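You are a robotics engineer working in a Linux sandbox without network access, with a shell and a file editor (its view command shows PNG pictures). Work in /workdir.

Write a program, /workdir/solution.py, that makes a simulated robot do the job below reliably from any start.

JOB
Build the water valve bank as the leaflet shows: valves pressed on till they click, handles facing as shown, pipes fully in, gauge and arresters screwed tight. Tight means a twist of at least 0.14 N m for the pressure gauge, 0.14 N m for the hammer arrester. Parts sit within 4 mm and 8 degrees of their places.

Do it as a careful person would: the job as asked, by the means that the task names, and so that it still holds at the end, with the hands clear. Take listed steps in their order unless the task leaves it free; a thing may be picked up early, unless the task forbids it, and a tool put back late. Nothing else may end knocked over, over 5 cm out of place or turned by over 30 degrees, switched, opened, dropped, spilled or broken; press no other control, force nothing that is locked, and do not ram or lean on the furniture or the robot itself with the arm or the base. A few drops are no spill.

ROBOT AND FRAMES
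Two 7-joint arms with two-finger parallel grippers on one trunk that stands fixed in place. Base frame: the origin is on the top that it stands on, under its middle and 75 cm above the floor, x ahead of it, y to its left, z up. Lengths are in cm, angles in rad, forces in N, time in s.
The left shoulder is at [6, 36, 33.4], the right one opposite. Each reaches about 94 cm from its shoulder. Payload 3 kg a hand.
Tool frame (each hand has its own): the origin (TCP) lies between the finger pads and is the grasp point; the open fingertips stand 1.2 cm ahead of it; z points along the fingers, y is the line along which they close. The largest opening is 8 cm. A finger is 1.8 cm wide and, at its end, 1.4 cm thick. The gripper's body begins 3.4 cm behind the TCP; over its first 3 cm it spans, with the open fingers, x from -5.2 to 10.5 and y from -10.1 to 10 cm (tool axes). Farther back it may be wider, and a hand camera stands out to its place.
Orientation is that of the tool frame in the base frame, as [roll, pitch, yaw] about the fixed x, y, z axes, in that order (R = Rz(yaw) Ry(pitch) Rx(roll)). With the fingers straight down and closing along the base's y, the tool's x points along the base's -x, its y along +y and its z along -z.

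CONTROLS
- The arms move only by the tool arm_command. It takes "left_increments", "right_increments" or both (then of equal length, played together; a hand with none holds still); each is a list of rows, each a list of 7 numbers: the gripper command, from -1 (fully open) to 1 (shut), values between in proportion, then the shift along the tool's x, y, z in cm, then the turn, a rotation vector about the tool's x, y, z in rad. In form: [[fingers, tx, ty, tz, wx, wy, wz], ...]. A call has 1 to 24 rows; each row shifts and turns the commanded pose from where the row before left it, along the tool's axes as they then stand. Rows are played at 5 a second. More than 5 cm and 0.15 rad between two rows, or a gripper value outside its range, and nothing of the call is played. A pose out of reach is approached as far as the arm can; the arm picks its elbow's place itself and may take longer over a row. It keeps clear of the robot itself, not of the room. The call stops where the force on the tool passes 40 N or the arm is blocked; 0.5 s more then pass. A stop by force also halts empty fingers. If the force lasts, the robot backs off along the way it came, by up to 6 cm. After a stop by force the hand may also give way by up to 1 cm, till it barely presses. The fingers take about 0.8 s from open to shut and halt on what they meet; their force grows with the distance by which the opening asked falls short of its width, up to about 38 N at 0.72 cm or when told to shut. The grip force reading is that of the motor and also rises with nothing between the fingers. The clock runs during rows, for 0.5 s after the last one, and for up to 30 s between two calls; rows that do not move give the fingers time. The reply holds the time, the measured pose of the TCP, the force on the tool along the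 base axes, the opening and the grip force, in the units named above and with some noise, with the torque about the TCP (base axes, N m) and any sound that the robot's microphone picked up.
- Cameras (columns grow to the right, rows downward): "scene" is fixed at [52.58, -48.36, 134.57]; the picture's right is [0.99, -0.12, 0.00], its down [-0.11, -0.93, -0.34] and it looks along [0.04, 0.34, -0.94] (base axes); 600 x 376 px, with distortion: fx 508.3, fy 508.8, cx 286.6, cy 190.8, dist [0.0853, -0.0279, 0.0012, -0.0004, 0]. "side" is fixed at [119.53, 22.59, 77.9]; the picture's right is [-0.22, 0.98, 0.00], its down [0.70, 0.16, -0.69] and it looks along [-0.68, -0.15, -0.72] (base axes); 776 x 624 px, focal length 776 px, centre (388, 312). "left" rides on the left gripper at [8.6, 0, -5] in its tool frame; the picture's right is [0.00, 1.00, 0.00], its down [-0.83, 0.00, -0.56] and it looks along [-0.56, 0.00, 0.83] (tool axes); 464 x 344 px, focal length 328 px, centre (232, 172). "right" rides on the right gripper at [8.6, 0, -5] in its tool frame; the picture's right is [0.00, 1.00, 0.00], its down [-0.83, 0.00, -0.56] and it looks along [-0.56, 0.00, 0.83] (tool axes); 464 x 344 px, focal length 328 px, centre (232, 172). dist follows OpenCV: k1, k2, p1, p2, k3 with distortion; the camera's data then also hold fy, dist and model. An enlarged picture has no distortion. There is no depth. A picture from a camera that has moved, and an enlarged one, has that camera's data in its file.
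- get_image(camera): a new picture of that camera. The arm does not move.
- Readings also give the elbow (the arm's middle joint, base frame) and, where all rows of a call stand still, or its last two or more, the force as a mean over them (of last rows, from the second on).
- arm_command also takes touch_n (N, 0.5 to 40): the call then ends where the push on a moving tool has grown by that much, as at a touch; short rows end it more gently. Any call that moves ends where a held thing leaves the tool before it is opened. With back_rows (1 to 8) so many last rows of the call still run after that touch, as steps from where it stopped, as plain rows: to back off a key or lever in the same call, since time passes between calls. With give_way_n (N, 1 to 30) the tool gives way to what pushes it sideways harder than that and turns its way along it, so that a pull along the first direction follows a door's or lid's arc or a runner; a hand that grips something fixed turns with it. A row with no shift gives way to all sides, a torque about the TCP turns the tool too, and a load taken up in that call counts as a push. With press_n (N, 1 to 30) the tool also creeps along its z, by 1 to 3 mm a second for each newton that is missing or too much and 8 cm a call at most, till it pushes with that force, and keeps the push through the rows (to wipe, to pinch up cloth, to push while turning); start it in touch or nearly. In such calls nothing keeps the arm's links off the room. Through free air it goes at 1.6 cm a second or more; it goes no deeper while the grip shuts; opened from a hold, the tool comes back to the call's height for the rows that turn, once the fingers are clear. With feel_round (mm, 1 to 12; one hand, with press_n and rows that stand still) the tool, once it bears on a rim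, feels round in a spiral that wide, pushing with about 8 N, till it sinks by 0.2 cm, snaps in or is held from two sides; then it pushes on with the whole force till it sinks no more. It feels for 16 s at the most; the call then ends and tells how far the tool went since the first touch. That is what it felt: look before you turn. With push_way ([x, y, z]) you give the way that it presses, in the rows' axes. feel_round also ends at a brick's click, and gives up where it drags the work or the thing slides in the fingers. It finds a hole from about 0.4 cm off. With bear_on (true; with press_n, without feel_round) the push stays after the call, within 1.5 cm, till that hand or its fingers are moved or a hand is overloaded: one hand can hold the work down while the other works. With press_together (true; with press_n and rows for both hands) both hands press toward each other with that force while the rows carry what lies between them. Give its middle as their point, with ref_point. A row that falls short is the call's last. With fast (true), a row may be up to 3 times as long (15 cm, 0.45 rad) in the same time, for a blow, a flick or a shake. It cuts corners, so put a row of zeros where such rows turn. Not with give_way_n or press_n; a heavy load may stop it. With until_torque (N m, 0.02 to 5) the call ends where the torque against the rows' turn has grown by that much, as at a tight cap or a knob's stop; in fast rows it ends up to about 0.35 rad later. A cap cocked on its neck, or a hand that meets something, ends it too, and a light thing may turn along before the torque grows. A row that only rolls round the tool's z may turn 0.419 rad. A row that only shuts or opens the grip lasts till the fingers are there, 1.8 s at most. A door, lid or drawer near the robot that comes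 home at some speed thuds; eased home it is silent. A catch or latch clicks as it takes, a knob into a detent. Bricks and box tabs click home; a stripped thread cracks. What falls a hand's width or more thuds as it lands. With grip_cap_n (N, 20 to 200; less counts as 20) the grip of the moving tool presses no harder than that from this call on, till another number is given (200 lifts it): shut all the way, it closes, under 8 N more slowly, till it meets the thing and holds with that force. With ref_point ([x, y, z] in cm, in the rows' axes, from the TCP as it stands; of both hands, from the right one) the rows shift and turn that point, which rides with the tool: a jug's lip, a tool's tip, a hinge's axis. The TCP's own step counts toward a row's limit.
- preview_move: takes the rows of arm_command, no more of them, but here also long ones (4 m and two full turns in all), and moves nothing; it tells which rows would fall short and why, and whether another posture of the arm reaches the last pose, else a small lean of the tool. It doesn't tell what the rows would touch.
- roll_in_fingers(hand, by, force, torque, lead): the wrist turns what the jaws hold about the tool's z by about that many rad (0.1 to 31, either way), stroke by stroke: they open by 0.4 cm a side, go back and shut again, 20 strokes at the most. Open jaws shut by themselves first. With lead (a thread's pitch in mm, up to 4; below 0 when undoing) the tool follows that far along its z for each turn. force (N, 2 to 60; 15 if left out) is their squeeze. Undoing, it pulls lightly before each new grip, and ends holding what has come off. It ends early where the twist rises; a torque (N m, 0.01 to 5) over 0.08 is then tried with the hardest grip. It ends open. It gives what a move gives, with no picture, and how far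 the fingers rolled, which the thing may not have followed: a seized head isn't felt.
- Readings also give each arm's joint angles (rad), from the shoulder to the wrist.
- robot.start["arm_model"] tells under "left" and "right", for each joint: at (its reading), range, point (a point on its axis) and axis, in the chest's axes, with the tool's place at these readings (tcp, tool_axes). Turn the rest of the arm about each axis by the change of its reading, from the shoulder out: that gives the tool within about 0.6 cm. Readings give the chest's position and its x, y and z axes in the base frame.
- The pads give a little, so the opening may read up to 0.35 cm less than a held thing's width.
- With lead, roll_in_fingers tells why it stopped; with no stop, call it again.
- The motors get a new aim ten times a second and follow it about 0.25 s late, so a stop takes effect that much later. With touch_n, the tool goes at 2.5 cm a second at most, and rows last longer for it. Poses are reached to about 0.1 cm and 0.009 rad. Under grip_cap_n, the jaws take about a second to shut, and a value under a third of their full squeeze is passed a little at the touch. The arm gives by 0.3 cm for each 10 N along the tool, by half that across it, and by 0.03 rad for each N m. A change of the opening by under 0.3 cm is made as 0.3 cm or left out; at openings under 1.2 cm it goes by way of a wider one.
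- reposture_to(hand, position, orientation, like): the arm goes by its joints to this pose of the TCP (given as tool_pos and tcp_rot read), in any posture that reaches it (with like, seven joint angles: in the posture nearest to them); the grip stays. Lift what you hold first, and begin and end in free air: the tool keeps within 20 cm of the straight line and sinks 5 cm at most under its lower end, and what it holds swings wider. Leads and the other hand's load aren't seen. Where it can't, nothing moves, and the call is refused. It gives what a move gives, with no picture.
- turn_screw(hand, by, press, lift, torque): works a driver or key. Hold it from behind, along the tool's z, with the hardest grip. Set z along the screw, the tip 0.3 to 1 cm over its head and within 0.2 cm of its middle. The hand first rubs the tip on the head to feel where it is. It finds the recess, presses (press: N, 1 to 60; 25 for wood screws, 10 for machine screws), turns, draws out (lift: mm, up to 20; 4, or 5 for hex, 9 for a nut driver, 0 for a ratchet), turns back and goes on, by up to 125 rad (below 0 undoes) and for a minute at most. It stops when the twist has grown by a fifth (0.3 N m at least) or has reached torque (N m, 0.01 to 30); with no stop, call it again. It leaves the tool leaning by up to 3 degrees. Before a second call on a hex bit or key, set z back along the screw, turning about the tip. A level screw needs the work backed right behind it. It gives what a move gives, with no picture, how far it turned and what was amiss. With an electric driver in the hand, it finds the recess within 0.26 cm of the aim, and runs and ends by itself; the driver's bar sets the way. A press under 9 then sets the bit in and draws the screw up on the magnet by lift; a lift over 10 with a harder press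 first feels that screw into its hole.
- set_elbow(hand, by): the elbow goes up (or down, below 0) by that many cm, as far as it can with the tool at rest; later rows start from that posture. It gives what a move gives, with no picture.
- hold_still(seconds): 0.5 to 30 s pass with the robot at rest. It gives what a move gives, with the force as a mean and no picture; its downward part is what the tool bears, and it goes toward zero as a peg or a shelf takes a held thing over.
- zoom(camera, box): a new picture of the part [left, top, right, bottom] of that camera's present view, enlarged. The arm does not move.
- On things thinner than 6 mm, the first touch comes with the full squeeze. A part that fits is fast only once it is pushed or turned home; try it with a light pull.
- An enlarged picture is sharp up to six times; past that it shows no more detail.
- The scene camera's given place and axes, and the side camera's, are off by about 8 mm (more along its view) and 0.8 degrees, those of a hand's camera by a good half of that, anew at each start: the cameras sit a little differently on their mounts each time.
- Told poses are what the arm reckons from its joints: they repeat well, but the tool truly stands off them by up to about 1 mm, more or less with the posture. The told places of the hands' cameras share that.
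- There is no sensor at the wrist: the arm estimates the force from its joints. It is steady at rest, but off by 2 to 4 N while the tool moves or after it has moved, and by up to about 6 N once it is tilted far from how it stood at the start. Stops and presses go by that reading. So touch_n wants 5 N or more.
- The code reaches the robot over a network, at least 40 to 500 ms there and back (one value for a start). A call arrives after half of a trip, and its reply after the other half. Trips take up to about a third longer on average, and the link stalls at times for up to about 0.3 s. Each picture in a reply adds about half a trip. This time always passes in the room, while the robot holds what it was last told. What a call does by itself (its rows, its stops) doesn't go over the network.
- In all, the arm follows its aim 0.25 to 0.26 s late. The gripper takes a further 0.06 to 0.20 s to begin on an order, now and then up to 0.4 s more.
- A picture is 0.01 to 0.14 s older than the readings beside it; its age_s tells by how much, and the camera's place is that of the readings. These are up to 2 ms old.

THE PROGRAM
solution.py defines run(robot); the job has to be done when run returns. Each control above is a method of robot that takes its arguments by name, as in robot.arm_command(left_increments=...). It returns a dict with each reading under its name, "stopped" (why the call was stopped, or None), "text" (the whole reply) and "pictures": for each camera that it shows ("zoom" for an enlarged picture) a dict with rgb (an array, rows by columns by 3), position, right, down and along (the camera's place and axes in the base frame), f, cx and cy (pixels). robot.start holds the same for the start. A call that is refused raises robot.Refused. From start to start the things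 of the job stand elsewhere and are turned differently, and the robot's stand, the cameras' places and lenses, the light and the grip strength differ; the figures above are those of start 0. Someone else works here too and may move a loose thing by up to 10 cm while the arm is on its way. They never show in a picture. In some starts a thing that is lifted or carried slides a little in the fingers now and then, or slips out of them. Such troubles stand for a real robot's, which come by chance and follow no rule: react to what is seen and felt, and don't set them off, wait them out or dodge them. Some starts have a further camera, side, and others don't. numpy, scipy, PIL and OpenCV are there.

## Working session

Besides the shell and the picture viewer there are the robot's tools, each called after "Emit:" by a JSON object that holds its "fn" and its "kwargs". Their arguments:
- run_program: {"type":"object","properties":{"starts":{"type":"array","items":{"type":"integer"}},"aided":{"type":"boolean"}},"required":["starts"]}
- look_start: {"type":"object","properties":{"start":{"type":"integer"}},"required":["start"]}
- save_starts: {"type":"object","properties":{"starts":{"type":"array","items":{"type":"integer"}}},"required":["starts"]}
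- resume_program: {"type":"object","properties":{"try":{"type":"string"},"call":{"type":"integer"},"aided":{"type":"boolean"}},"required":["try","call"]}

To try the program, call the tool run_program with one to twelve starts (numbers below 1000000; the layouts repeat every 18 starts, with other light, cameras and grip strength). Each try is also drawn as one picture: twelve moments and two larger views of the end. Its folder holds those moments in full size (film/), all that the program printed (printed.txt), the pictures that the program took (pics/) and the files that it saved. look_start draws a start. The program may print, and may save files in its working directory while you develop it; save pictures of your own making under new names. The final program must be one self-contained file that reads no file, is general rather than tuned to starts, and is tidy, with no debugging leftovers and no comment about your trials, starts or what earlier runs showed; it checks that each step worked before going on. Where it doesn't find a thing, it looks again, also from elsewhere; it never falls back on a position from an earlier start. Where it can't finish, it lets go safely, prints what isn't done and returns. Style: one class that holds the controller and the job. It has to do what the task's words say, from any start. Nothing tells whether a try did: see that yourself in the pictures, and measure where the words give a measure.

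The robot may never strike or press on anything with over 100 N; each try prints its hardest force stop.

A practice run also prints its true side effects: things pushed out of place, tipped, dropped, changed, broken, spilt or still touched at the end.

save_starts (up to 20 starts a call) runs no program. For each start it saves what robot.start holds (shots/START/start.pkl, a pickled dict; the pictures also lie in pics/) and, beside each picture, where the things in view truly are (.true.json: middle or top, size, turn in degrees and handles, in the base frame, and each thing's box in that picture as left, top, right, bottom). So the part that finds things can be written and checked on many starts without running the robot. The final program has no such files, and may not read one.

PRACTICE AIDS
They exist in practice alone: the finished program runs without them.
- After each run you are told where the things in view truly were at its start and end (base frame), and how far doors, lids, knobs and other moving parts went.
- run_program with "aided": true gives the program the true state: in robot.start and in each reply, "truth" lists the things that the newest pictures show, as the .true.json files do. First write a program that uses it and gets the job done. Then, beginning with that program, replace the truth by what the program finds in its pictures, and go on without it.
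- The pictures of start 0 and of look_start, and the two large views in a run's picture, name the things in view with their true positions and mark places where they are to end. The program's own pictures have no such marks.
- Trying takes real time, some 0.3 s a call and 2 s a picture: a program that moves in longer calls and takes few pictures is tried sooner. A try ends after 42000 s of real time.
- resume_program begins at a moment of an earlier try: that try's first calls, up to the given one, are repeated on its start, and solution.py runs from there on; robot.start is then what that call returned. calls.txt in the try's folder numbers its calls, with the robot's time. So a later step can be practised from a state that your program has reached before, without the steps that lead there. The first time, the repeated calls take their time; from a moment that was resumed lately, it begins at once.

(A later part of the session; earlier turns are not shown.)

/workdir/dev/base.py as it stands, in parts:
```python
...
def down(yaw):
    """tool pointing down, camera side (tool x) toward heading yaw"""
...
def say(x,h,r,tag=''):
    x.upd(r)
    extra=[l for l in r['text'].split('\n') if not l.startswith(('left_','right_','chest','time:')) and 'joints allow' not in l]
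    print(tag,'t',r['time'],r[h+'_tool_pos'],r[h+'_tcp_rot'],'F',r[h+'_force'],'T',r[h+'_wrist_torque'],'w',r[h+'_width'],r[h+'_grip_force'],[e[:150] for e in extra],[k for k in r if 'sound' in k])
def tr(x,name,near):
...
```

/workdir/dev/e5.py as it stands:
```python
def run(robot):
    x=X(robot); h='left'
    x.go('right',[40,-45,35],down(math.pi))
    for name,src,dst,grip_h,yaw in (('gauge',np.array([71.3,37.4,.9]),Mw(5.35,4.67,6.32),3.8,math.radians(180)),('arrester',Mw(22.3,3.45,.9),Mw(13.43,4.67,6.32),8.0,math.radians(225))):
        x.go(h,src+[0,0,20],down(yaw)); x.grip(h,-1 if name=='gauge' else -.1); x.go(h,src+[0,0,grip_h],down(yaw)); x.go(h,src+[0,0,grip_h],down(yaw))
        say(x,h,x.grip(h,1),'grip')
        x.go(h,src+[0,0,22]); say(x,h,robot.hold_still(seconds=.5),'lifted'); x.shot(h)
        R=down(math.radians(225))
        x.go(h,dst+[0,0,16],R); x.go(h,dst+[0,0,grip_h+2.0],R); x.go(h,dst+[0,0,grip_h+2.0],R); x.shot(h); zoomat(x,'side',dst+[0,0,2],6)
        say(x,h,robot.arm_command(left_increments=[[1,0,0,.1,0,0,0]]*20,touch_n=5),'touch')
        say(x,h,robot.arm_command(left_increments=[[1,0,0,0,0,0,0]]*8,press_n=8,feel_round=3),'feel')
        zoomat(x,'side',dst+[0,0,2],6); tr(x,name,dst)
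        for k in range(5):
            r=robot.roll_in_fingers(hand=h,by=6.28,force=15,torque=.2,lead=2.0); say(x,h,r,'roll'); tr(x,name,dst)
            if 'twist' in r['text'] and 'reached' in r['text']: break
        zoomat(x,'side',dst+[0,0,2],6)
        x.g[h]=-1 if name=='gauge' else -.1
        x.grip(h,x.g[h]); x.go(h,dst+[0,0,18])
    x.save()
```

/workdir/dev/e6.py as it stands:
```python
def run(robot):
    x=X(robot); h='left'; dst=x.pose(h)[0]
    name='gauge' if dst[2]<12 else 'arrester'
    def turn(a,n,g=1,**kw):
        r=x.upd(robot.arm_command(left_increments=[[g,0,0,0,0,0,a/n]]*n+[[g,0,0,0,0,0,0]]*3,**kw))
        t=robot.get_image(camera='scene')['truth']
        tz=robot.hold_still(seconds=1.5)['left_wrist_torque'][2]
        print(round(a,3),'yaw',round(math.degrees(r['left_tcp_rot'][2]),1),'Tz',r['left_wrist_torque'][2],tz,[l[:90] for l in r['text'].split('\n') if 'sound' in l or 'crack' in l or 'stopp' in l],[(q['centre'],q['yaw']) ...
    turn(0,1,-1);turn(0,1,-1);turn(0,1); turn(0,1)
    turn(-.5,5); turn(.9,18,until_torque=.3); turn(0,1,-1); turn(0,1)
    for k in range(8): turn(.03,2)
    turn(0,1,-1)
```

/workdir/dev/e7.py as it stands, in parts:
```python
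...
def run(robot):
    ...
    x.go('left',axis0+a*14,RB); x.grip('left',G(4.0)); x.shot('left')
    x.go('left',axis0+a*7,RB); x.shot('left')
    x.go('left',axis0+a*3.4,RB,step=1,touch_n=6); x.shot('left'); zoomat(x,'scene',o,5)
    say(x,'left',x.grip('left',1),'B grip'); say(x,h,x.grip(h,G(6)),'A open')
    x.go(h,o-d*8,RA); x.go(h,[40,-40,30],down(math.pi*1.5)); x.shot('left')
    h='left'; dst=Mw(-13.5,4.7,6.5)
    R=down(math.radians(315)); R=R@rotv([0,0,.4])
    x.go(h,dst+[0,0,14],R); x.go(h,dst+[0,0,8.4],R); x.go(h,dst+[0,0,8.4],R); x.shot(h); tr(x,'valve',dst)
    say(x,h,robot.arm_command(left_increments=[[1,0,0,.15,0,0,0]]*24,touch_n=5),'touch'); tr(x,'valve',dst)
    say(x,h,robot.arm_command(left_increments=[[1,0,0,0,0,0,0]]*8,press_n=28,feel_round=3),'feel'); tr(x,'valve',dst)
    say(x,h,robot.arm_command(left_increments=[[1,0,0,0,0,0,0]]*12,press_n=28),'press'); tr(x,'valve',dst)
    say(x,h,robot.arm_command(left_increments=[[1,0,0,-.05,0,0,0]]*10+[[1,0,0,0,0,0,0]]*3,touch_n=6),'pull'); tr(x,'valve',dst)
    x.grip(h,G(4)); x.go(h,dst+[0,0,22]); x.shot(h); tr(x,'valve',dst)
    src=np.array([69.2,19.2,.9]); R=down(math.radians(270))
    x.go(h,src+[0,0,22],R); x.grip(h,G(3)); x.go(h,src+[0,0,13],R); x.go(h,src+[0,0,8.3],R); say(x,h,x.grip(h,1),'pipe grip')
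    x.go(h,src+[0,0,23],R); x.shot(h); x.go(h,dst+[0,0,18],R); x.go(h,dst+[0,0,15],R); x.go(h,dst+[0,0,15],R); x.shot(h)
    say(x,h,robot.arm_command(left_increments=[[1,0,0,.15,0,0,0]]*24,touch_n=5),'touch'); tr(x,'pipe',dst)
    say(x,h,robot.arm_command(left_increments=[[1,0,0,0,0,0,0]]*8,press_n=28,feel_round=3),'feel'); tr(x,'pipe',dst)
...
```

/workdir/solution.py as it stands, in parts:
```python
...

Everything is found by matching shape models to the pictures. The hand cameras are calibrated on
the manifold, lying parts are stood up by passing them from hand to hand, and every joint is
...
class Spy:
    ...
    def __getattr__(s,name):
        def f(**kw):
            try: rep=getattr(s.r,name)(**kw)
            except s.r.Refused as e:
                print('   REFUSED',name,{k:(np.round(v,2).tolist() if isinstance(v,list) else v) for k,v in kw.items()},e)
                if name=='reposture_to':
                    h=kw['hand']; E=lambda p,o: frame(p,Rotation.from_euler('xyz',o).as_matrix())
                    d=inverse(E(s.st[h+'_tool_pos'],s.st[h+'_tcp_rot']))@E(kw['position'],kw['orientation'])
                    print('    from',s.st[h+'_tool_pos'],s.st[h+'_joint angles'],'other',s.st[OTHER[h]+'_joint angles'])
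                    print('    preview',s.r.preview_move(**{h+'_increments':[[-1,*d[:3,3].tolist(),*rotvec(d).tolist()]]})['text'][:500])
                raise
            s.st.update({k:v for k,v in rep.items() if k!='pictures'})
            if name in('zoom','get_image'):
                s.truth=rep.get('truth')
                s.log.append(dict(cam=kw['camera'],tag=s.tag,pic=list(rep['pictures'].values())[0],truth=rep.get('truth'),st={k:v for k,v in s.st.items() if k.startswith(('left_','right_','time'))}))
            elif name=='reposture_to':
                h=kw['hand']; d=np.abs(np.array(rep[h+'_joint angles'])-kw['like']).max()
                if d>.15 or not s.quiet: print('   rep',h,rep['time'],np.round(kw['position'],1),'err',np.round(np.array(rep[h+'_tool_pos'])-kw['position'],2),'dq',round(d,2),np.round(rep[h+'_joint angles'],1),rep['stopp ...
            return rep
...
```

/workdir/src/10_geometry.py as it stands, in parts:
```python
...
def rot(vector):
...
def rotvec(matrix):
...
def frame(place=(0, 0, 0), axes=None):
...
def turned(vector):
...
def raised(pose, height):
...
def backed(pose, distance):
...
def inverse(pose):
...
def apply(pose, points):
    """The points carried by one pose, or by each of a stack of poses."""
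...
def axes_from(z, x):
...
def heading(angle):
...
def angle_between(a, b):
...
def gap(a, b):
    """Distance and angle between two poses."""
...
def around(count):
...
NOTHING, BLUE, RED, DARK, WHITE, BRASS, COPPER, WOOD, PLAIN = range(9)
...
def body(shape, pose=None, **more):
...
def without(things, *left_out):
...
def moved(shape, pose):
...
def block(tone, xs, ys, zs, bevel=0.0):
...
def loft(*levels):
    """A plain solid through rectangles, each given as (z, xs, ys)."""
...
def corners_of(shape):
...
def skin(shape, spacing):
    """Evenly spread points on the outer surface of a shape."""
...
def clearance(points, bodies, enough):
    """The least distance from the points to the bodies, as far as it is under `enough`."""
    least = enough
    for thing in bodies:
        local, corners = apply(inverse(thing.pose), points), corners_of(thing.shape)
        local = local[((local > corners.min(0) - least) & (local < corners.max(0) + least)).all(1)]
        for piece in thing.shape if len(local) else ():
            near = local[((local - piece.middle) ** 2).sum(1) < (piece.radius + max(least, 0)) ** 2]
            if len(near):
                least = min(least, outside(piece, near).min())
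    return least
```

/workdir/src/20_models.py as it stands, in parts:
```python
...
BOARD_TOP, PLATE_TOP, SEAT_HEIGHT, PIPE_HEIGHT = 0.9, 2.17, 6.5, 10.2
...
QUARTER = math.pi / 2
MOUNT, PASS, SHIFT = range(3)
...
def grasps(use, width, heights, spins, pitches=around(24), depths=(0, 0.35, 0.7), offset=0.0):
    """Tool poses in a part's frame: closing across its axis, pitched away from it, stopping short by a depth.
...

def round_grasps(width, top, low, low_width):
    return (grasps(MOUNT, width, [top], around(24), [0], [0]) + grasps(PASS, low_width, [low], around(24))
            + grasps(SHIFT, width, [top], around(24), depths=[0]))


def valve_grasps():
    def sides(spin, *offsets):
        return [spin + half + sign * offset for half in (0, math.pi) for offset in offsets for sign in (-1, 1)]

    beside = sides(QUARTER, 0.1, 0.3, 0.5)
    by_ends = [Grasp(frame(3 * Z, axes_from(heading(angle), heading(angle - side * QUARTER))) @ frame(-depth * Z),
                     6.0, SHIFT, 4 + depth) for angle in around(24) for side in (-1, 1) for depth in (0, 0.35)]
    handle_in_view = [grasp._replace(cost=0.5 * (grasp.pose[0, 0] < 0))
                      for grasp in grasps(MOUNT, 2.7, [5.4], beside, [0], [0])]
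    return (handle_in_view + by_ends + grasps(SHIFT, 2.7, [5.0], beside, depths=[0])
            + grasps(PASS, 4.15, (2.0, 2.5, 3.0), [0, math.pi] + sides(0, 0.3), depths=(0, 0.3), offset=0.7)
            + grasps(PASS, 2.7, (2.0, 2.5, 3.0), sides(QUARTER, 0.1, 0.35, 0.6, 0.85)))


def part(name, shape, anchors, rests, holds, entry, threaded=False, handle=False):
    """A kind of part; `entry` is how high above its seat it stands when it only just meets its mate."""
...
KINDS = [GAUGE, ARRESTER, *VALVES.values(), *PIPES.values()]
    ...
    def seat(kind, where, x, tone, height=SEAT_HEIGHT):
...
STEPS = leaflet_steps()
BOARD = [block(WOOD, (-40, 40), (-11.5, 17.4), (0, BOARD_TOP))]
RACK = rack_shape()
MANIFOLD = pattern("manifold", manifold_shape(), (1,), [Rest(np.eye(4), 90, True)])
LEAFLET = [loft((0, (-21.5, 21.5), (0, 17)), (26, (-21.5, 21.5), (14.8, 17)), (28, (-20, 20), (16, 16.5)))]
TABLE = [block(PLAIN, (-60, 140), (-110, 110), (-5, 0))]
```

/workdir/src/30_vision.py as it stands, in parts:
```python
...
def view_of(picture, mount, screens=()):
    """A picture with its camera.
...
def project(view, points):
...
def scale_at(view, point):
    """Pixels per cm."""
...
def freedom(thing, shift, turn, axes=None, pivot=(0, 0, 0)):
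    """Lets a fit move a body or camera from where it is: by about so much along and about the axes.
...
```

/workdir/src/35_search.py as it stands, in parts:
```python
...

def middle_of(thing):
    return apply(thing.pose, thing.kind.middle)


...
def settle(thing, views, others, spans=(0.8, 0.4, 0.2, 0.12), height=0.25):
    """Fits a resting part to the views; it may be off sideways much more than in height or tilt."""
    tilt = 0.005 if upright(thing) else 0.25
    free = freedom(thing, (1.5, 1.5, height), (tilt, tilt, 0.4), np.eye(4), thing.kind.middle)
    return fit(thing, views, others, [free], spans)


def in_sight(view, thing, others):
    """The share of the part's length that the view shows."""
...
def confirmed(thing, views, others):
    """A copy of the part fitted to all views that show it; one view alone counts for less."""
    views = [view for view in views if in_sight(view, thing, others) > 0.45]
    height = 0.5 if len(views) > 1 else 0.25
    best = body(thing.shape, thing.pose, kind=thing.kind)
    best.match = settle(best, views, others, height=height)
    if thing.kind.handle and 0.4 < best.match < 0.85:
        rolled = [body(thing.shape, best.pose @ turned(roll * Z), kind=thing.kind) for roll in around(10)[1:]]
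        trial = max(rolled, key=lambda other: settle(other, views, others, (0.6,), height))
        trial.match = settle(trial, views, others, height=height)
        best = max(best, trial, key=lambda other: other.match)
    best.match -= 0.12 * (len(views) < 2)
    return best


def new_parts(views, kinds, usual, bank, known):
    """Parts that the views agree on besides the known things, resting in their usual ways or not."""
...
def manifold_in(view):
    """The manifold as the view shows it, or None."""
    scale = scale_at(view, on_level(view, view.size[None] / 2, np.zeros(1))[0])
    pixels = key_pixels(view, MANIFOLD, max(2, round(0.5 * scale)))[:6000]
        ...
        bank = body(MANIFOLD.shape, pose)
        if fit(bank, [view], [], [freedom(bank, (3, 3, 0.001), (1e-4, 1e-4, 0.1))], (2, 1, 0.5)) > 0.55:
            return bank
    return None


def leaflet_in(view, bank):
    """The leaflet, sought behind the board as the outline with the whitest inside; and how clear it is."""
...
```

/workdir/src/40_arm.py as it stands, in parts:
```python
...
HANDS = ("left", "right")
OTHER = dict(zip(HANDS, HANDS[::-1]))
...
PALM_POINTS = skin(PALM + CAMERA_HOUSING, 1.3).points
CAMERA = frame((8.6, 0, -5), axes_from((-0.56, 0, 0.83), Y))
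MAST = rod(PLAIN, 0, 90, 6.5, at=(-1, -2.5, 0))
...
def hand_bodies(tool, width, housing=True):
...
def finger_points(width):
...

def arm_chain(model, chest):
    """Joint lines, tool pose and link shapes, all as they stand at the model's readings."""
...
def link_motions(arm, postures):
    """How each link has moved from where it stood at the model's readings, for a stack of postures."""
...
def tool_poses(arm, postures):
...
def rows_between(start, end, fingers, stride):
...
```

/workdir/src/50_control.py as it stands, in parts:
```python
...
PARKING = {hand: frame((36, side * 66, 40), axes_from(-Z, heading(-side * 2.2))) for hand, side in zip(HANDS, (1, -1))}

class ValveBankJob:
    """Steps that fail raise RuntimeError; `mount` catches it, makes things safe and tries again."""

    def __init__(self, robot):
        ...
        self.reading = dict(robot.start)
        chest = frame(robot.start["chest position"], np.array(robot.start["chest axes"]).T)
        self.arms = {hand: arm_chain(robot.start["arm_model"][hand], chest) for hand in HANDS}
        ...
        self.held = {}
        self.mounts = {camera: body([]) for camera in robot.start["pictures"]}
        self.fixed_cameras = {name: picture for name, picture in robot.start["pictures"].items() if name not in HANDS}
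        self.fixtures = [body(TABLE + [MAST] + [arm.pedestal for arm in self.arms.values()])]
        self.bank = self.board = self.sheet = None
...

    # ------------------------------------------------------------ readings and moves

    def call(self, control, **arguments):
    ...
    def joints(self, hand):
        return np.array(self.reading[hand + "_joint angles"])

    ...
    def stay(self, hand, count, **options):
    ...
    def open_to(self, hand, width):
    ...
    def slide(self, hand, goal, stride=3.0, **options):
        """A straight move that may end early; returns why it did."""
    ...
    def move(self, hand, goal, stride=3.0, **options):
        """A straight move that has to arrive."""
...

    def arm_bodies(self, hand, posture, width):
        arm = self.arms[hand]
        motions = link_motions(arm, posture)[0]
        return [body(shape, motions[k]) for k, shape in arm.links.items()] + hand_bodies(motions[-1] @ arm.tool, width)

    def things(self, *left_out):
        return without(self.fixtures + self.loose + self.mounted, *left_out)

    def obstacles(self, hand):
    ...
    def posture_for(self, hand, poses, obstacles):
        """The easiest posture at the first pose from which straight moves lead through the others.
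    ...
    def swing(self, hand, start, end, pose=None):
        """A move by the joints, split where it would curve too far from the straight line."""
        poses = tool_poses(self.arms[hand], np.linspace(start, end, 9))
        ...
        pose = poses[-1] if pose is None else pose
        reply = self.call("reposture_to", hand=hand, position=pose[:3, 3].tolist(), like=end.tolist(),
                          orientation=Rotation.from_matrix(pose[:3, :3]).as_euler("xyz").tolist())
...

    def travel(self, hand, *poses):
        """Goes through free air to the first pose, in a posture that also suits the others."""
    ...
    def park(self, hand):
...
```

```bash
cd /workdir && python3 - <<'E'
s=open('src/35_search.py').read()
s=s.replace("""        if fit(bank, [view], [], [freedom(bank, (3, 3, 0.001), (1e-4, 1e-4, 0.1))], (2, 1, 0.5)) > 0.55:
            return bank
""","""        match = fit(bank, [view], [], [level_freedom(bank), freedom(view.station, 0.9, 0.015)], (2, 1, 0.5))
        view.station.pose = np.eye(4)
        if match > 0.55:
            return bank.pose
""").replace('"""The manifold as the view shows it, or None."""','"""The manifold\'s pose as the view shows it, or None."""')
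s=s.replace("def middle_of(thing):","""def level_freedom(thing):
    return freedom(thing, (3, 3, 0.001), (1e-4, 1e-4, 0.1))


def part_freedom(thing, shift, turn, axes, pivot):
    \"\"\"Like `freedom`, but a round part keeps its spin, which no picture shows.\"\"\"
    _, pose, information = freedom(thing, shift, turn, axes, pivot)
    information[5, 5] += 0 if thing.kind.handle else 1e6
    return thing, pose, information


def copy_of(thing, turn=0.0):
    return body(thing.shape, thing.pose @ turned(turn * Z), kind=thing.kind)


def middle_of(thing):""")
s=s.replace("free = freedom(thing, (1.5, 1.5, height)","free = part_freedom(thing, (1.5, 1.5, height)")
s=s.replace("best = body(thing.shape, thing.pose, kind=thing.kind)","best = copy_of(thing)").replace("""[body(thing.shape, best.pose @ turned(roll * Z), kind=thing.kind) for roll""","""[copy_of(best, roll) for roll""")
open('src/35_search.py','w').write(s)

s=open('src/20_models.py').read()
s=s.replace("""grasps(PASS, low_width, [low], around(24))""","""passing(low_width, [low], around(24))""")
s=s.replace("""def round_grasps(""",'''def passing(width, heights, spins, **more):
    """Grasps that leave the part's top to the other hand, with the camera on the far side."""
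    return [grasp for grasp in grasps(PASS, width, heights, spins, around(24)[4:21], **more) if grasp.pose[2, 0] < 0.01]


def round_grasps(''')
s=s.replace("grasps(PASS, 4.15,","passing(4.15,").replace("grasps(PASS, 2.7,","passing(2.7,")
open('src/20_models.py','w').write(s)

s=open('src/40_arm.py').read()
s=s.replace('''def arm_chain(''','''def hand_room(poses, width, obstacles, enough):
    """Clearance of a hand at these poses; the palm is given a wider berth than the fingers."""
    fingers, palm = (apply(np.array(poses), points).reshape(-1, 3) for points in (finger_points(width), PALM_POINTS))
    return clearance(palm, obstacles, clearance(fingers, obstacles, enough) + 0.4) - 0.4


def looking_at(target, distance, side, lean):
    """The tool pose that shows the target from that distance, with the camera toward the given side."""
    axes = axes_from(-Z, heading(side)) @ rot(lean * Y)
    camera = frame(axes=axes) @ CAMERA
    return frame(target - distance * camera[:3, 2] - camera[:3, 3], axes)


def arm_chain(''')
open('src/40_arm.py','w').write(s)

s=open('src/50_control.py').read()
a=s.index("        self.fixtures = "); b=s.index("    # ------------------------------------------------------------ readings")
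s=s[:a]+'''        self.table, self.stand = body(TABLE), body([MAST] + [arm.pedestal for arm in self.arms.values()])
        self.bank, self.board, self.rack, self.leaflet = body([]), body([]), body([]), body([])
        self.unseen = body(UNSEEN_TABLE)
        self.loose, self.mounted = [], []

'''+s[b:]
s=s.replace("""        return without(self.fixtures + self.loose + self.mounted, *left_out)
""","""        return [self.table, self.stand, self.rack, self.unseen] + self.scenery(*left_out)

    def scenery(self, *left_out):
        return without([self.bank, self.board, self.leaflet] + self.loose + self.mounted, *left_out)
""")
a=s.index("        reply = self.call(\"reposture_to\""); b=s.index("    def travel")
s=s[:a]+'''        try:
            stopped = self.call("reposture_to", hand=hand, position=pose[:3, 3].tolist(), like=end.tolist(),
                                orientation=Rotation.from_matrix(pose[:3, :3]).as_euler("xyz").tolist())["stopped"]
        except RuntimeError:
            chain = [self.tool(hand), *poses[1:-1], pose]
            rows = [row for a, b in zip(chain, chain[1:]) for row in rows_between(a, b, self.fingers[hand], 4.0)]
            stopped = self.play(hand, rows)["stopped"]
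        if stopped or gap(self.tool(hand), pose)[0] > 1.5:
            raise RuntimeError(f"the {hand} arm did not get through ({stopped or 'out of reach'})")

'''+s[b:]
s=s.replace('''        """A move by the joints, split where it would curve too far from the straight line."""''','''        """A move by the joints, split where it would curve too far; rows stand in if it is refused."""''')
open('src/50_control.py','w').write(s)
s=open('src/10_geometry.py').read()
s=s.replace("""    for thing in bodies:
        local, corners""","""    for thing in (thing for thing in bodies if thing.shape):
        local, corners""")
open('src/10_geometry.py','w').write(s)
s=open('src/20_models.py').read()
s+='''UNSEEN_TABLE = [block(PLAIN, (18, 110), (-45, 60), (0, 28))]
UNSEEN_PARTS = [block(PLAIN, (-45, 45), (-16, 20), (0, 11))]
'''
open('src/20_models.py','w').write(s)
E
cat > src/60_looking.py <<'E'

    # ------------------------------------------------------------ looking

    def look(self, camera, box=None):
        if camera in HANDS:
            picture = self.call("get_image", camera=camera)["pictures"][camera]
        else:
            height, width = self.fixed_cameras[camera]["rgb"].shape[:2]
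            picture = self.call("zoom", camera=camera, box=box or [0, 0, width, height])["pictures"]["zoom"]
        screens = [self.stand, self.rack]
        for hand in HANDS:
            screens += hand_bodies(self.tool(hand), self.width(hand), hand != camera)
            screens += self.link_bodies(hand, self.joints(hand)) if hand != camera else []
        return view_of(picture, self.mounts[camera], screens)

    def tile(self, camera, x):
        """An enlarged view from a fixed camera of the board around that x."""
        whole = view_of(self.fixed_cameras[camera], self.mounts[camera])
        middle = apply(self.bank.pose, (x, 3, 3))
        half = whole.size / 2 * min(48 * scale_at(whole, middle) / whole.size[1], 1)
        centre = np.clip(project(whole, middle), half, whole.size - half)
        return self.look(camera, np.clip([centre - half, centre + half], 0, whole.size).ravel().tolist())

    def peer(self, hand, station):
        """A view from a station, which is given in the bank's frame; None if the hand cannot get there."""
        x, y, distance, side, lean = station
        pose = self.bank.pose @ looking_at((x, y, 3), distance, side, lean)
        if hand_room([pose], self.width(hand), self.obstacles(hand), 3) < 2:
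            return None
        try:
            self.travel(hand, pose)
        except RuntimeError:
            return None
        return self.look(hand)

    def put_bank(self, pose):
        for thing in (self.bank, self.board, self.rack, self.unseen):
            thing.pose = pose

    def find_bank(self):
        def views():
            yield from (self.look(camera) for camera in self.fixed_cameras)
            for hand, side in zip(HANDS, (1, -1)):
                self.travel(hand, looking_at((55, side * 10, 0), 55, math.pi, 0))
                yield self.look(hand)
                self.park(hand)

        pose = next((pose for view in views() if (pose := manifold_in(view)) is not None), None)
        if pose is None:
            raise RuntimeError("the manifold was not found")
        self.bank.shape, self.board.shape, self.rack.shape = MANIFOLD.shape, BOARD, RACK
        self.unseen.shape = UNSEEN_PARTS
        self.put_bank(pose)

    def align_fixed_cameras(self):
        """Corrects their places by the bank, and finds the leaflet with them."""
        sightings = []
        for camera in self.fixed_cameras:
            mount = self.mounts[camera]
            mount.pose = np.eye(4)
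            mount.aligned = fit(self.bank, [self.tile(camera, 0)], [], [freedom(mount, 0.9, 0.015)],
                                (4, 3, 2, 1, 0.5, 0.25)) > 0.6
            if not mount.aligned:
                mount.pose = np.eye(4)
            sightings.append(leaflet_in(self.look(camera), self.bank))
        clarity, pose = max(sightings, key=lambda sighting: sighting[0])
        self.leaflet.shape, self.leaflet.pose = (LEAFLET, pose) if clarity > 0.07 else (BEHIND_BOARD, self.bank.pose)

    def calibrate(self):
        """Finds where each hand's camera truly sits, and with them where the bank is."""
        views = []
        for hand in ("right", "left"):
            self.align_fixed_cameras()
            own = []
            for station in CALIBRATION_STATIONS:
                if len(own) < 4 and (view := self.peer(hand, station)):
                    if not views + own and (pose := manifold_in(view)) is not None:
                        self.put_bank(pose)
                    own.append(view)
            self.park(hand)
            views += own
            free = [level_freedom(self.bank)] + [freedom(self.mounts[name], (0.4, 0.4, 0.9), 0.01) for name in HANDS]
            fit(self.bank, views, [], free, (1.5, 1.0, 0.6))
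            free += [freedom(view.station, 0.05, 0.001) for view in views]
            if len(own) < 2 or fit(self.bank, views, [], free, (0.4, 0.2, 0.12)) < 0.6:
                raise RuntimeError(f"the {hand} hand's camera could not be calibrated")
            self.put_bank(self.bank.pose)
        self.align_fixed_cameras()

    def needed(self, kind):
        """How many parts of the kind should be lying about."""
        taken = self.mounted + [hold.part for hold in self.held.values()]
        return sum(seat.kind is kind for seat in STEPS) - sum(thing.kind is kind for thing in taken)

    def missing(self):
        return [kind for kind in KINDS if sum(thing.kind is kind for thing in self.loose) < self.needed(kind)]

    def survey(self):
        """Finds all loose parts afresh, from further stations as long as any is missing."""
        self.loose, self.unseen.shape = [], UNSEEN_PARTS
        for hand in HANDS:
            self.park(hand)
        for stations in SURVEY_STATIONS:
            views = [self.tile(camera, x) for camera in self.fixed_cameras if self.mounts[camera].aligned
                     for x in (-30, -8, 29)]
            for hand, own in stations.items():
                views = [view for station in own if (view := self.peer(hand, station))] + views
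                self.park(hand)
            for usual in (True, True, False):
                for thing in new_parts(views, self.missing(), usual, self.bank, self.scenery()):
                    if any(thing.kind is kind for kind in self.missing()):
                        self.loose.append(thing)
            if not self.missing():
                break
        self.unseen.shape = []

    def glance(self, hand, target):
        """Brings what the hand's camera shows up to date; returns whether the target is still there."""
        view = self.look(hand)
        for thing in list(self.loose):
            others, trial = self.scenery(thing), copy_of(thing)
            if thing is target or in_sight(view, thing, others) > 0.8:
                if settle(trial, [view], others, height=0.12) < (0.5 if thing is target else 0.35):
                    self.loose = without(self.loose, thing)
                elif thing is target or gap(trial.pose, thing.pose)[0] > 0.7:
                    thing.pose = trial.pose
        kinds = [kind for kind in KINDS if self.needed(kind)]
        self.loose += [thing for thing in new_parts([view], kinds, True, self.bank, self.scenery()) if thing.match > 0.68]
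        return any(thing is target for thing in self.loose)

    def holds(self, hand):
        return abs(self.width(hand) - self.held[hand].width) < 0.55

    def check_hold(self, hand):
        """Measures how the part sits in the fingers now; returns the view."""
        hold, view, tool = self.held[hand], self.look(hand), self.tool(hand)
        turn = 0.01 + 0.15 * (Y + hold.part.kind.handle * np.abs(hold.grip[:3, 2]))
        free = part_freedom(hold.part, (0.4, 0.1, 0.4), turn, tool, inverse(hold.grip)[:3, 3])
        if not self.holds(hand) or fit(hold.part, [view], self.scenery(), [free], (1.0, 0.5, 0.25, 0.12, 0.1)) < 0.45:
            raise RuntimeError(f"the {hold.part.kind.name} is not in the {hand} hand as it should be")
        hold.grip = inverse(tool) @ hold.part.pose
        return view

    def seat_in(self, view, seat, thing):
        """The seat's pose as this very view shows it, which takes out the errors of arm and camera."""
        shapes = [moved(other.shape, other.seat.pose) for other in without(self.mounted, thing)]
        built = body(sum(shapes, self.bank.shape), self.bank.pose)
        fit(built, [view], [thing] + self.loose, [freedom(built, 0.12, 0.002, pivot=seat.pose[:3, 3])], (0.4, 0.2, 0.12))
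        return frame(apply(built.pose, seat.pose[:3, 3]), (self.bank.pose @ seat.pose)[:3, :3])
E
cat > src/70_handling.py <<'E'

    # ------------------------------------------------------------ choosing how to hold a part

    def placing(self, hand, grip, kind, place):
        """The best tool pose that puts a part so held at the place, with its cost; or None."""
        things, options = self.things(), []
        for spin in [0] if kind.handle else around(12):
            tool = place @ turned(spin * Z) @ inverse(grip)
            room = hand_room([tool, raised(tool, 3)], 2 * corners_of(kind.shape)[:, 1].max() + 1.2, things, 1.2)
            if room > 0.3 and (posture := self.posture_for(hand, [raised(tool, 12), raised(tool, 5), tool], things)):
                options.append((posture[1] + 1.2 - room, tool))
        return min(options, key=lambda option: option[0], default=None)

    def grasp_room(self, tool, opening):
        poses = [tool, backed(tool, 2), backed(tool, 5), backed(tool, 16), raised(tool, 3), raised(tool, 7)]
        return hand_room(poses, opening, self.things(), 0.7)

    def plan_pick(self, parts, seat=None):
        """The cheapest free and reachable way to take one of the parts, for that seat or just away."""
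        options = [(grasp.cost + 2.5 * angle_between(tool[:3, 2], -Z), thing, flip, grasp, tool)
                   for thing in parts for flip in thing.kind.flips for grasp in thing.kind.grasps
                   if (tool := thing.pose @ flip @ grasp.pose)[2, 2] < -0.7]
        things, best, placings = self.things(), None, {}
        for cost, thing, flip, grasp, tool in sorted(options, key=lambda option: option[0]):
            if best and cost + 0.15 > best.cost:
                break
            if hand_room([tool], grasp.width + 0.4, [thing], 0.1) < 0.03:
                continue
            for play, penalty in ((1.6, 0), (0.9, 0.5)):
                room = self.grasp_room(tool, grasp.width + play)
                rough = cost + penalty + 2 * max(0.5 - room, 0)
                for hand in HANDS if room > 0.12 and not (best and rough + 0.15 > best.cost) else ():
                    posture = self.posture_for(hand, [backed(tool, 16), backed(tool, 7), tool], things)
                    total = rough + posture[1] if posture else math.inf
                    if posture and seat and grasp.use == MOUNT:
                        key = hand, thing.kind.handle and id(grasp)
                        if key not in placings:
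                            placings[key] = self.placing(hand, inverse(grasp.pose), seat.kind, self.bank.pose @ seat.pose)
                        total += 0.3 * placings[key][0] if placings[key] else math.inf
                    if total < (best.cost if best else math.inf):
                        best = SimpleNamespace(cost=total, hand=hand, part=thing, flip=flip, grasp=grasp,
                                               tool=tool, opening=grasp.width + play)
        return best

    def plan_meeting(self, giver, seat):
        """Where the other hand can take the part over by its top; the hands lean toward each other."""
        taker, hold, things, options = OTHER[giver], self.held[giver], self.things(), []
        kind = hold.part.kind
        giving = hand_bodies(np.eye(4), hold.width) + hand_bodies(np.eye(4), hold.width + 1.6)
        mounting = [grasp for grasp in kind.grasps if grasp.use == MOUNT]
        for flip, grasp in itertools.product(kind.flips, mounting):
            relative = hold.grip @ flip @ grasp.pose
            room = hand_room([backed(relative, distance) for distance in (0, 3, 7)], grasp.width + 1.4, giving, 1.0)
            if room > 0.15:
                options.append((grasp.cost - room, flip, grasp, relative))
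        toward = math.atan2(*(self.arms[taker].points[0] - self.arms[giver].points[0])[1::-1])
        best = None
        for cost, flip, grasp, relative in sorted(options, key=lambda option: option[0])[:10]:
            if best and cost + 0.6 > best.cost:
                break
            placing = self.placing(taker, inverse(grasp.pose), kind, self.bank.pose @ seat.pose)
            meeting = frame(relative[:3, 3] / 2, axes_from(Z + relative[:3, 2] - 0.05 * X, Z - relative[:3, 2]))
            for (spot, height), swing, roll in itertools.product(MEETING_SPOTS, (0, -0.4, 0.4), (0, -0.4, 0.4)):
                total = cost + 0.3 * placing[0] + 0.05 * height + 0.2 * abs(roll) if placing else math.inf
                if total + 0.6 > (best.cost if best else 1e9):
                    continue
                axes = axes_from(-Z, heading(toward + swing)) @ rot(roll * X)
                offer = frame(apply(self.bank.pose, spot) + (12 + height) * Z, axes) @ inverse(meeting)
                take = offer @ relative
                if hand_room([offer, take], 6, things, 3) < 2.2:
                    continue
                first = self.posture_for(giver, [offer, backed(offer, 12)], things)
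                if first:
                    arm = self.arm_bodies(giver, first[0], hold.width)
                    second = self.posture_for(taker, [backed(take, 18), backed(take, 7), take], things + arm)
                    if second and total + first[1] + second[1] < (best.cost if best else math.inf):
                        best = SimpleNamespace(cost=total + first[1] + second[1], offer=offer, flip=flip, grasp=grasp)
        return best

    # ------------------------------------------------------------ taking, passing and putting down

    def shut_on(self, hand, thing, grasp, **options):
        self.fingers[hand] = 1.0
        self.stay(hand, 1, **options)
        if abs(self.width(hand) - grasp.width) > 0.55:
            self.open_to(hand, min(grasp.width + 1.6, 8))
            raise RuntimeError(f"the {hand} hand missed the {thing.kind.name}")
        grip = inverse(self.tool(hand)) @ thing.pose
        grip[1, 3] = inverse(grasp.pose)[1, 3]
        self.held[hand] = SimpleNamespace(part=thing, grip=grip, width=self.width(hand), use=grasp.use, lay=thing.pose)

    def let_go(self, hand, play=1.2):
        hold = self.held.pop(hand)
        self.open_to(hand, min(hold.width + play, 8))
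        return hold.part

    def pick(self, plan):
        """Closes in on a part, looking twice on the way; returns False if things are not as planned."""
        hand, thing, tool = plan.hand, plan.part, plan.tool
        self.park(OTHER[hand])
        self.travel(hand, backed(tool, 16), backed(tool, 7), tool)
        self.open_to(hand, plan.opening)
        for distance in (7, 2.5):
            present, tool = self.glance(hand, thing), thing.pose @ plan.flip @ plan.grasp.pose
            shift, turn = gap(tool, plan.tool)
            if not present or shift > 1.5 or turn > 0.3 or self.grasp_room(tool, plan.opening) < 0.05:
                self.slide(hand, backed(plan.tool, 16))
                return False
            self.move(hand, backed(tool, distance), **({"touch_n": 10} if distance < 7 else {}))
        self.move(hand, tool, 0.5, touch_n=10)
        thing.pose = thing.pose @ plan.flip
        self.shut_on(hand, thing, plan.grasp, grip_cap_n=200)
        self.loose = without(self.loose, thing)
        self.move(hand, raised(self.tool(hand), 3), 1.0)
        self.slide(hand, raised(self.tool(hand), 10))
        self.check_hold(hand)
        return True

    def hand_over(self, giver, meeting):
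        taker, hold = OTHER[giver], self.held[giver]
        self.travel(giver, meeting.offer, backed(meeting.offer, 12))
        self.check_hold(giver)
        take = hold.part.pose @ meeting.flip @ meeting.grasp.pose
        self.open_to(taker, meeting.grasp.width + 1.4)
        self.travel(taker, backed(take, 18), backed(take, 7), take)
        self.move(taker, backed(take, 6))
        self.check_hold(giver)
        thing = body(hold.part.shape, hold.part.pose @ meeting.flip, kind=hold.part.kind)
        free = part_freedom(thing, 0.12, 0.01, None, thing.kind.middle)
        fit(thing, [self.look(taker)], self.scenery(), [free], (0.5, 0.25, 0.12))
        take = thing.pose @ meeting.grasp.pose
        if hand_room([take], self.width(taker), hand_bodies(self.tool(giver), hold.width), 1) < 0:
            raise RuntimeError(f"the {thing.kind.name} has slid too far to be passed on")
        self.move(taker, backed(take, 2.5), 1.5)
        self.move(taker, take, 0.5, touch_n=10)
        self.shut_on(taker, thing, meeting.grasp, grip_cap_n=200)
        self.let_go(giver, 1.6)
        self.move(giver, backed(self.tool(giver), 12), 2.0)
        self.check_hold(taker)
        self.park(giver)

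    def put_down(self, hand):
        """Sets the part on a free spot of the board: upright if the hold allows, else as it lay."""
        hold, things, options = self.held[hand], self.things(), []
        kind = hold.part.kind
        rest = kind.rests[0].pose if hold.grip[2, 2] < -0.7 else frame(axes=hold.lay[:3, :3])
        rest = frame(-apply(rest, kind.middle) * (1, 1, 0) - apply(rest, corners_of(kind.shape))[:, 2].min() * Z) @ rest
        for spot, spin in itertools.product(FREE_SPOTS, around(8)):
            place = self.bank.pose @ frame((*spot, BOARD_TOP), rot(spin * Z)) @ rest
            tool = place @ inverse(hold.grip)
            room = min(clearance(apply(place, kind.skin.points), without(things, self.table, self.board), 3),
                       hand_room([tool, backed(tool, 5)], hold.width + 1.2, without(things, self.table, self.board), 3))
            if room > 0.8:
                options.append((0.03 * np.linalg.norm(tool[:2, 3] - self.arms[hand].points[0, :2]) - room, tool))
        reachable = (tool for _, tool in sorted(options, key=lambda option: option[0])
                     if self.posture_for(hand, [raised(tool, 13), tool], things))
        if (tool := next(reachable, None)) is None:
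            raise RuntimeError(f"there is no free spot for the {kind.name}")
        self.travel(hand, raised(tool, 13), tool)
        self.move(hand, raised(tool, 2))
        self.slide(hand, raised(tool, -1.0), 0.2, touch_n=6)
        self.loose.append(self.let_go(hand))
        self.withdraw(hand)

    def withdraw(self, hand):
        self.slide(hand, backed(self.tool(hand), 4), 1.5)
        self.slide(hand, raised(self.tool(hand), 9))

    def fetch(self, seat):
        """Ends with a hand holding a part for the seat by its top, along its axis; returns that hand."""
        surveyed = False
        for _ in range(8):
            wanted = [thing for thing in self.loose if thing.kind is seat.kind]
            plan = self.plan_pick(wanted, seat)
            if plan is None and not surveyed:
                self.survey()
                surveyed = True
                continue
            if plan is None:
                plan = self.plan_pick([other for other in without(self.loose, *wanted) if any(
                    np.linalg.norm(middle_of(other) - middle_of(thing)) < 8 for thing in wanted)])
            if plan is None:
                break
            if not self.pick(plan):
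                continue
            if plan.part.kind is seat.kind and plan.grasp.use == MOUNT:
                return plan.hand
            if plan.part.kind is seat.kind and plan.grasp.use == PASS and (meeting := self.plan_meeting(plan.hand, seat)):
                self.hand_over(plan.hand, meeting)
                return OTHER[plan.hand]
            self.put_down(plan.hand)
        raise RuntimeError(f"no {seat.kind.name} could be taken")
E
cat > src/80_joining.py <<'E'

    # ------------------------------------------------------------ joining

    def aim(self, hand, seat):
        """Looks at the held part and its seat; returns the tool pose that would seat it."""
        hold = self.held[hand]
        place = self.seat_in(self.check_hold(hand), seat, hold.part)
        if not seat.kind.handle:
            place[:3, :3] = axes_from(Z, hold.part.pose[:3, 0])
        return place @ inverse(hold.grip)

    def push(self, hand, force, **options):
        """Presses straight down for a while; returns how far the hand sank."""
        before = self.tool(hand)
        self.stay(hand, 8, press_n=force, push_way=(-before[2, :3]).tolist(), **options)
        return before[2, 3] - self.tool(hand)[2, 3]

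    def set_on(self, hand, seat):
        """Brings the part down till it has entered its mate; returns the tool pose that would seat it."""
        kind, place = seat.kind, self.bank.pose @ seat.pose
        placing = self.placing(hand, self.held[hand].grip, kind, place)
        if placing is None:
            raise RuntimeError(f"the {kind.name} cannot be seated the way it is held")
        goal = placing[1]
        top = max([11.0] + [thing.pose[2, 3] + thing.kind.length for thing in self.mounted])
        self.travel(hand, raised(goal, top + 3 - place[2, 3]), raised(goal, 5), goal)
        self.check_hold(hand)
        self.move(hand, raised(goal, kind.entry + 3))
        for attempt in range(4):
            for height in (1.2, 0.4):
                goal = self.aim(hand, seat)
                self.move(hand, raised(goal, kind.entry + height), 1.0)
            self.slide(hand, goal, 0.25, touch_n=6)
            feeling = {"feel_round": 2 + attempt} if attempt or kind.threaded else {}
            self.push(hand, 8 if kind.threaded else 26, **feeling)
            goal = self.aim(hand, seat)
            if self.tool(hand)[2, 3] - goal[2, 3] < kind.entry - 0.3:
                return goal
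            self.move(hand, raised(self.tool(hand), 2), 0.5)
        raise RuntimeError(f"the {kind.name} did not go onto its mate")

    def press_home(self, hand, seat):
        """Presses till the part sinks no more, then squares its handle."""
        for _ in range(6):
            if self.push(hand, 30) < 0.03:
                break
        if seat.kind.handle:
            tool, goal = self.tool(hand), self.aim(hand, seat)
            spin = rotvec(goal[:3, :3] @ tool[:3, :3].T)[2]
            if abs(spin) > 0.035:
                axis = frame(self.held[hand].part.pose[:3, 3])
                self.slide(hand, axis @ turned(spin * Z) @ inverse(axis) @ tool)
        self.let_go(hand)
        return True

    def screw_tight(self, hand, seat):
        """Runs the part down its thread, then twists on till the fingers slip; returns whether it is tight."""
        thing, width = self.held[hand].part, self.held[hand].width
        place, tool = self.bank.pose @ seat.pose, self.tool(hand)
        del self.held[hand]
        for _ in range(6):
            reply = self.call("roll_in_fingers", hand=hand, by=6.28, force=15, torque=0.2, lead=2.0)
            if "rose" in reply["text"]:
                break
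        self.fingers[hand] = 1.0
        self.stay(hand, 1, grip_cap_n=20 if width > 4 else 200)
        before = self.reading[hand + "_wrist_torque"][2]
        self.play(hand, [[1.0, 0, 0, 0, 0, 0, 0.05]] * 9 + [[1.0] + [0] * 6] * 2)
        twist = self.reading[hand + "_wrist_torque"][2] - before
        self.open_to(hand, width + 1.2)
        return True

    def offset(self, hand, thing):
        """How a mounted part stands relative to its seat, as the hand's camera shows it; None if it is not there."""
        view, trial = self.look(hand), copy_of(thing)
        trial.pose = place = self.seat_in(view, thing.seat, thing)
        free = part_freedom(trial, (0.05, 0.05, 1.0), (0.005, 0.005, 0.3), None, (0, 0, 0))
        match = fit(trial, [view], self.scenery(thing), [free], (1.5, 0.8, 0.4, 0.2, 0.12))
        return inverse(place) @ trial.pose if match > 0.45 else None

    def secure(self, hand, seat):
        """Fastens a part that has entered its mate, lets go and checks; returns whether it is right."""
        kind, grasp = seat.kind, inverse(self.held[hand].grip)
        thing = body(kind.shape, self.bank.pose @ seat.pose, kind=kind, seat=seat)
        for _ in range(3):
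            fast = self.screw_tight(hand, seat) if kind.threaded else self.press_home(hand, seat)
            tool = self.tool(hand)
            self.move(hand, backed(tool, 6), 2.0)
            offset = self.offset(hand, thing)
            if offset is None:
                raise RuntimeError(f"the {kind.name} did not stay on its seat")
            done = fast and offset[2, 3] < 0.35 and abs(rotvec(offset)[2]) < 0.08
            break
        self.mounted.append(thing)
        self.slide(hand, raised(self.tool(hand), 7))
        return True

    # ------------------------------------------------------------ the job

    def recover(self):
        """Puts down whatever is still held and gets both hands clear."""
        for hand in HANDS:
            if hand in self.held and (not self.holds(hand) or len(self.held) > 1):
                self.let_go(hand)
        for hand in sorted(HANDS, key=lambda hand: hand in self.held):
            if gap(self.tool(hand), PARKING[hand])[0] > 2:
                self.withdraw(hand)
            if hand in self.held:
                self.put_down(hand)
            self.park(hand)

    def mount(self, seat):
        for _ in range(5):
            try:
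                hand = self.fetch(seat)
                self.set_on(hand, seat)
                return self.secure(hand, seat)
            except RuntimeError as trouble:
                print(f"{seat.name}: {trouble}")
            self.recover()
            self.survey()
        return False

    def work(self):
        done = 0
        try:
            for hand in HANDS:
                self.slide(hand, raised(self.tool(hand), 8))
                self.park(hand)
            self.find_bank()
            self.calibrate()
            self.survey()
            while done < len(STEPS) and self.mount(STEPS[done]):
                done += 1
            self.recover()
        except RuntimeError as trouble:
            print(f"Stopped: {trouble}")
        print("Not done: " + ", ".join(seat.name for seat in STEPS[done:]) if STEPS[done:] else "The valve bank is built.")


def run(robot):
    ValveBankJob(robot).work()
E
python3 - <<'E'
s=open('/workdir/src/50_control.py').read()
s=s.replace('''

class ValveBankJob''','''
# A station: the x and y looked at, the distance, the side that the camera is on, and the tool's lean.
CALIBRATION_STATIONS = [(0, 0, 27, -QUARTER, 0), (-9, 0, 25, math.pi, 0.35), (8, 0, 27, QUARTER, 0),
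                        (9, 0, 22, -2.4, 0), (-6, 0, 22, -0.8, 0), (0, 0, 30, 2.4, 0)]
SURVEY_STATIONS = [
    {"right": [(-24, 5, 37, -QUARTER, 0), (-24, 3, 36, -2.8, 0)], "left": [(28, 2, 33, math.pi, 0), (28, 1, 33, 1.9, 0)]},
    {"right": [(-33, 2, 30, -0.6, 0), (-10, 10, 30, -2.2, 0.2), (-30, -3, 30, 2.2, 0)],
     "left": [(28, 0, 33, -1.9, 0), (34, 8, 30, 2.6, 0), (5, 0, 36, math.pi, 0.3)]},
    {"right": [(-40, 8, 36, -QUARTER, 0.2), (-15, -8, 34, math.pi, 0.2), (5, -5, 34, -2.2, 0.2)],
     "left": [(40, 15, 36, math.pi, 0), (10, 12, 32, -QUARTER, 0.2), (25, -5, 32, 2.6, 0.2)]}]
# Where hands may meet: a spot above the board and an extra height. Where a part may be put down.
MEETING_SPOTS = [((x, y, 0), height) for height in (0, 4, 9) for x, y in ((-24, 2), (-17, -1), (-30, 0))]
FREE_SPOTS = [*itertools.product((-36, -32.6, -29, -25.8, -22), (-2.7, 5.2, 12)), *((x, 13) for x in range(-16, 38, 4))]


class ValveBankJob''')
s=s.replace('''    def arm_bodies(self, hand, posture, width):
        arm = self.arms[hand]
        motions = link_motions(arm, posture)[0]
        return [body(shape, motions[k]) for k, shape in arm.links.items()] + hand_bodies(motions[-1] @ arm.tool, width)
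''','''    def link_bodies(self, hand, posture):
        motions = link_motions(self.arms[hand], posture)[0]
        return [body(shape, motions[k]) for k, shape in self.arms[hand].links.items()]

    def arm_bodies(self, hand, posture, width):
        return self.link_bodies(hand, posture) + hand_bodies(tool_poses(self.arms[hand], posture)[0], width)
''')
open('/workdir/src/50_control.py','w').write(s)
s=open('/workdir/src/20_models.py').read()
s=s.replace("TABLE = [block","BEHIND_BOARD = [loft((0, (-32, 24), (21.5, 45)), (28, (-32, 24), (35, 45)))]\nTABLE = [block",1)
open('/workdir/src/20_models.py','w').write(s)
E
cat > dev/log.py <<'E'

# ======== dev only
import pickle, time, traceback, functools
MTRUE=turned(math.pi/4*Z)@frame((40,-32.5,0))
def R_(v,n=2): return np.round(np.asarray(v,float),n).tolist()
class Spy:
    def __init__(s,r): s.r=r; s.start=r.start; s.Refused=r.Refused; s.log=[]; s.stack=[]; s.st=dict(r.start); s.truth=r.start.get('truth'); s.n=0
    def __getattr__(s,name):
        def f(**kw):
            s.n+=1
            try: rep=getattr(s.r,name)(**kw)
            except s.r.Refused as e:
                print('   REFUSED',s.n,name,kw.get('hand'),R_(kw.get('position',0),0),str(e)[:150]); raise
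            s.st.update({k:v for k,v in rep.items() if k!='pictures'})
            h=kw.get('hand') or ('left' if 'left_increments' in kw else 'right')
            if name in('zoom','get_image'):
                s.truth=rep.get('truth'); j=s.job
                s.log.append(dict(cam=kw['camera'],tag='/'.join(s.stack[1:]),n=s.n,step=len(j.mounted),pic=list(rep['pictures'].values())[0],truth=rep.get('truth'),st={k:v for k,v in s.st.items() if k.startswith(('left_','right_','time'))},
                    mounts={k:m.pose for k,m in j.mounts.items()},bank=j.bank.pose,leaflet=j.leaflet.pose,loose=[(p.kind.name,p.pose) for p in j.loose],held={k:(v.part.kind.name,v.grip) for k,v in j.held.items()}))
            else:
                extra=[l for l in rep['text'].split('\n') if not l.startswith(('left_','right_','time','chest','truth')) and l.strip()]
                opts={k:v for k,v in kw.items() if k in('touch_n','press_n','feel_round','until_torque','grip_cap_n','by')}
                d=np.abs(np.array(rep[h+'_joint angles'])-kw['like']).max() if 'like' in kw else 0
                if extra or d>.3 or 'press_n' in kw or 'by' in kw or s.stack[-2:-1]==['screw_tight'] or s.stack[-1]=='screw_tight':
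                    print(f"    . {s.n} t{rep['time']} {s.stack[-1]} {name[:4]} {h[0]} {opts} p{R_(rep[h+'_tool_pos'])} F{rep[h+'_force']} T{rep[h+'_wrist_torque']} w{rep[h+'_width']} dq{d:.1f}",[e[:130] for e in extra])
            return rep
        return f
def near_truth(spy,c,name):
    ts=[t for t in spy.truth or [] if name.split()[-1] in t['name'] and (name.split()[0] in t['name'])]
    return min(ts,key=lambda t:np.linalg.norm(np.subtract(t['centre'],c)),default=None)
def centre_of(p): return apply(p.pose,p.kind.middle+(.7*X if p.kind.handle else 0))
def err(spy,p):
    t=near_truth(spy,centre_of(p),p.kind.name)
    return '' if t is None else f"err{R_(centre_of(p)-t['centre'])} y{t['yaw']} t{t['tilt']}"
LASTFIT=[0]
_fit=fit
def fit(*a,**k):
    LASTFIT[0]=_fit(*a,**k); return LASTFIT[0]
def spied(robot):
    spy=Spy(robot); j=ValveBankJob(spy); spy.job=j; cpu={}
    def wrap(name):
        f=getattr(j,name)
        def g(*a,**k):
            spy.stack.append(name); t=time.process_time()
            if name=='mount': print(f"== {a[0].name} call {spy.n} t{spy.st['time']} cpu {time.process_time():.0f}")
            try: r=f(*a,**k)
            except RuntimeError as e:
                if not hasattr(e,'told'): e.told=1; print('   !!',spy.n,'/'.join(spy.stack),e,'fit',round(LASTFIT[0],2))
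                raise
            finally: spy.stack.pop(); cpu[name]=cpu.get(name,0)+time.process_time()-t
            if name=='calibrate': d=inverse(MTRUE)@j.bank.pose; print('  bank',R_(d[:3,3]),R_(rotvec(d)[2],4),{k:getattr(m,'aligned',R_(m.pose[:3,3])) for k,m in j.mounts.items()},'leaflet',R_((inverse(MTRUE)@j.leaflet.pose)[:2,3],1),j.leaflet.shape is LEAFLET)
            if name=='survey': print('  survey',spy.n,'missing',[k.name for k in j.missing()],[(p.kind.name[:1]+p.kind.name.split()[-1][:1],R_(apply(inverse(MTRUE),middle_of(p))[:2],0),R_(p.match)) for p in j.loose if p.match<.75])
            if name=='plan_pick': print('  plan',r and (r.hand,r.part.kind.name,R_(apply(inverse(MTRUE),middle_of(r.part)),1),'use',r.grasp.use,'w',r.grasp.width,r.opening,'lean',R_(angle_between(r.tool[:3,2],-Z)),'cost',R_(r.cost)),f'{time.process_time()-t:.1f}s')
            if name=='plan_meeting': print('  meeting',r and (R_(apply(inverse(MTRUE),r.offer[:3,3]),0),R_(r.cost),r.grasp.cost),f'{time.process_time()-t:.1f}s')
            if name=='glance': print('  glance',spy.n,r,err(spy,a[1]),'loose',len(j.loose),'of',sum(j.needed(k) for k in KINDS))
            if name=='check_hold': h=j.held[a[0]]; print(f"  hold {spy.n} {spy.stack[-1]} m{LASTFIT[0]:.2f} w{j.width(a[0])} tcp{R_(inverse(h.grip)[:3,3])} ax{R_(h.grip[:3,2],3)}",err(spy,h.part))
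            if name=='aim': print(f"   aim m{LASTFIT[0]:.2f} part-seat",R_(j.held[a[0]].part.pose[:3,3]-(r@j.held[a[0]].grip)[:3,3]),'local',R_((r@j.held[a[0]].grip)[:3,3]-(j.bank.pose@a[1].pose)[:3,3]),'spin',R_(rotvec(r[:3,:3]@j.tool(a[0])[:3,:3].T),3))
            if name=='offset': print(f"  offset {spy.n} m{LASTFIT[0]:.2f}",r is not None and (R_(r[:3,3]),R_(np.degrees(rotvec(r)[2]),1)),err(spy,a[1]))
            return r
        setattr(j,name,g)
    for n in 'work mount calibrate survey plan_pick plan_meeting glance check_hold aim offset pick hand_over put_down set_on secure screw_tight press_home recover fetch travel peer find_bank align_fixed_cameras withdraw placing inspect'.split():
        if hasattr(j,n): wrap(n)
    return spy,j,cpu
def run(robot):
    spy,j,cpu=spied(robot)
    try: j.work()
    finally:
        pickle.dump(spy.log,open('log.pkl','wb')); print('cpu',{k:round(v) for k,v in cpu.items() if v>3},'calls',spy.n,'t',spy.st['time'])
E
cat > mk.sh <<'E'
#!/bin/bash
cd /workdir; cat src/*.py "$@" > solution.py; python3 -c "import time; t=time.time(); import solution; print('import ok',round(time.time()-t,1))"
E
chmod +x mk.sh; ./mk.sh dev/log.py; python3 -m pyflakes solution.py 2>&1 | head
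```

```text
import ok 1.5
python3.13: No module named pyflakes
```

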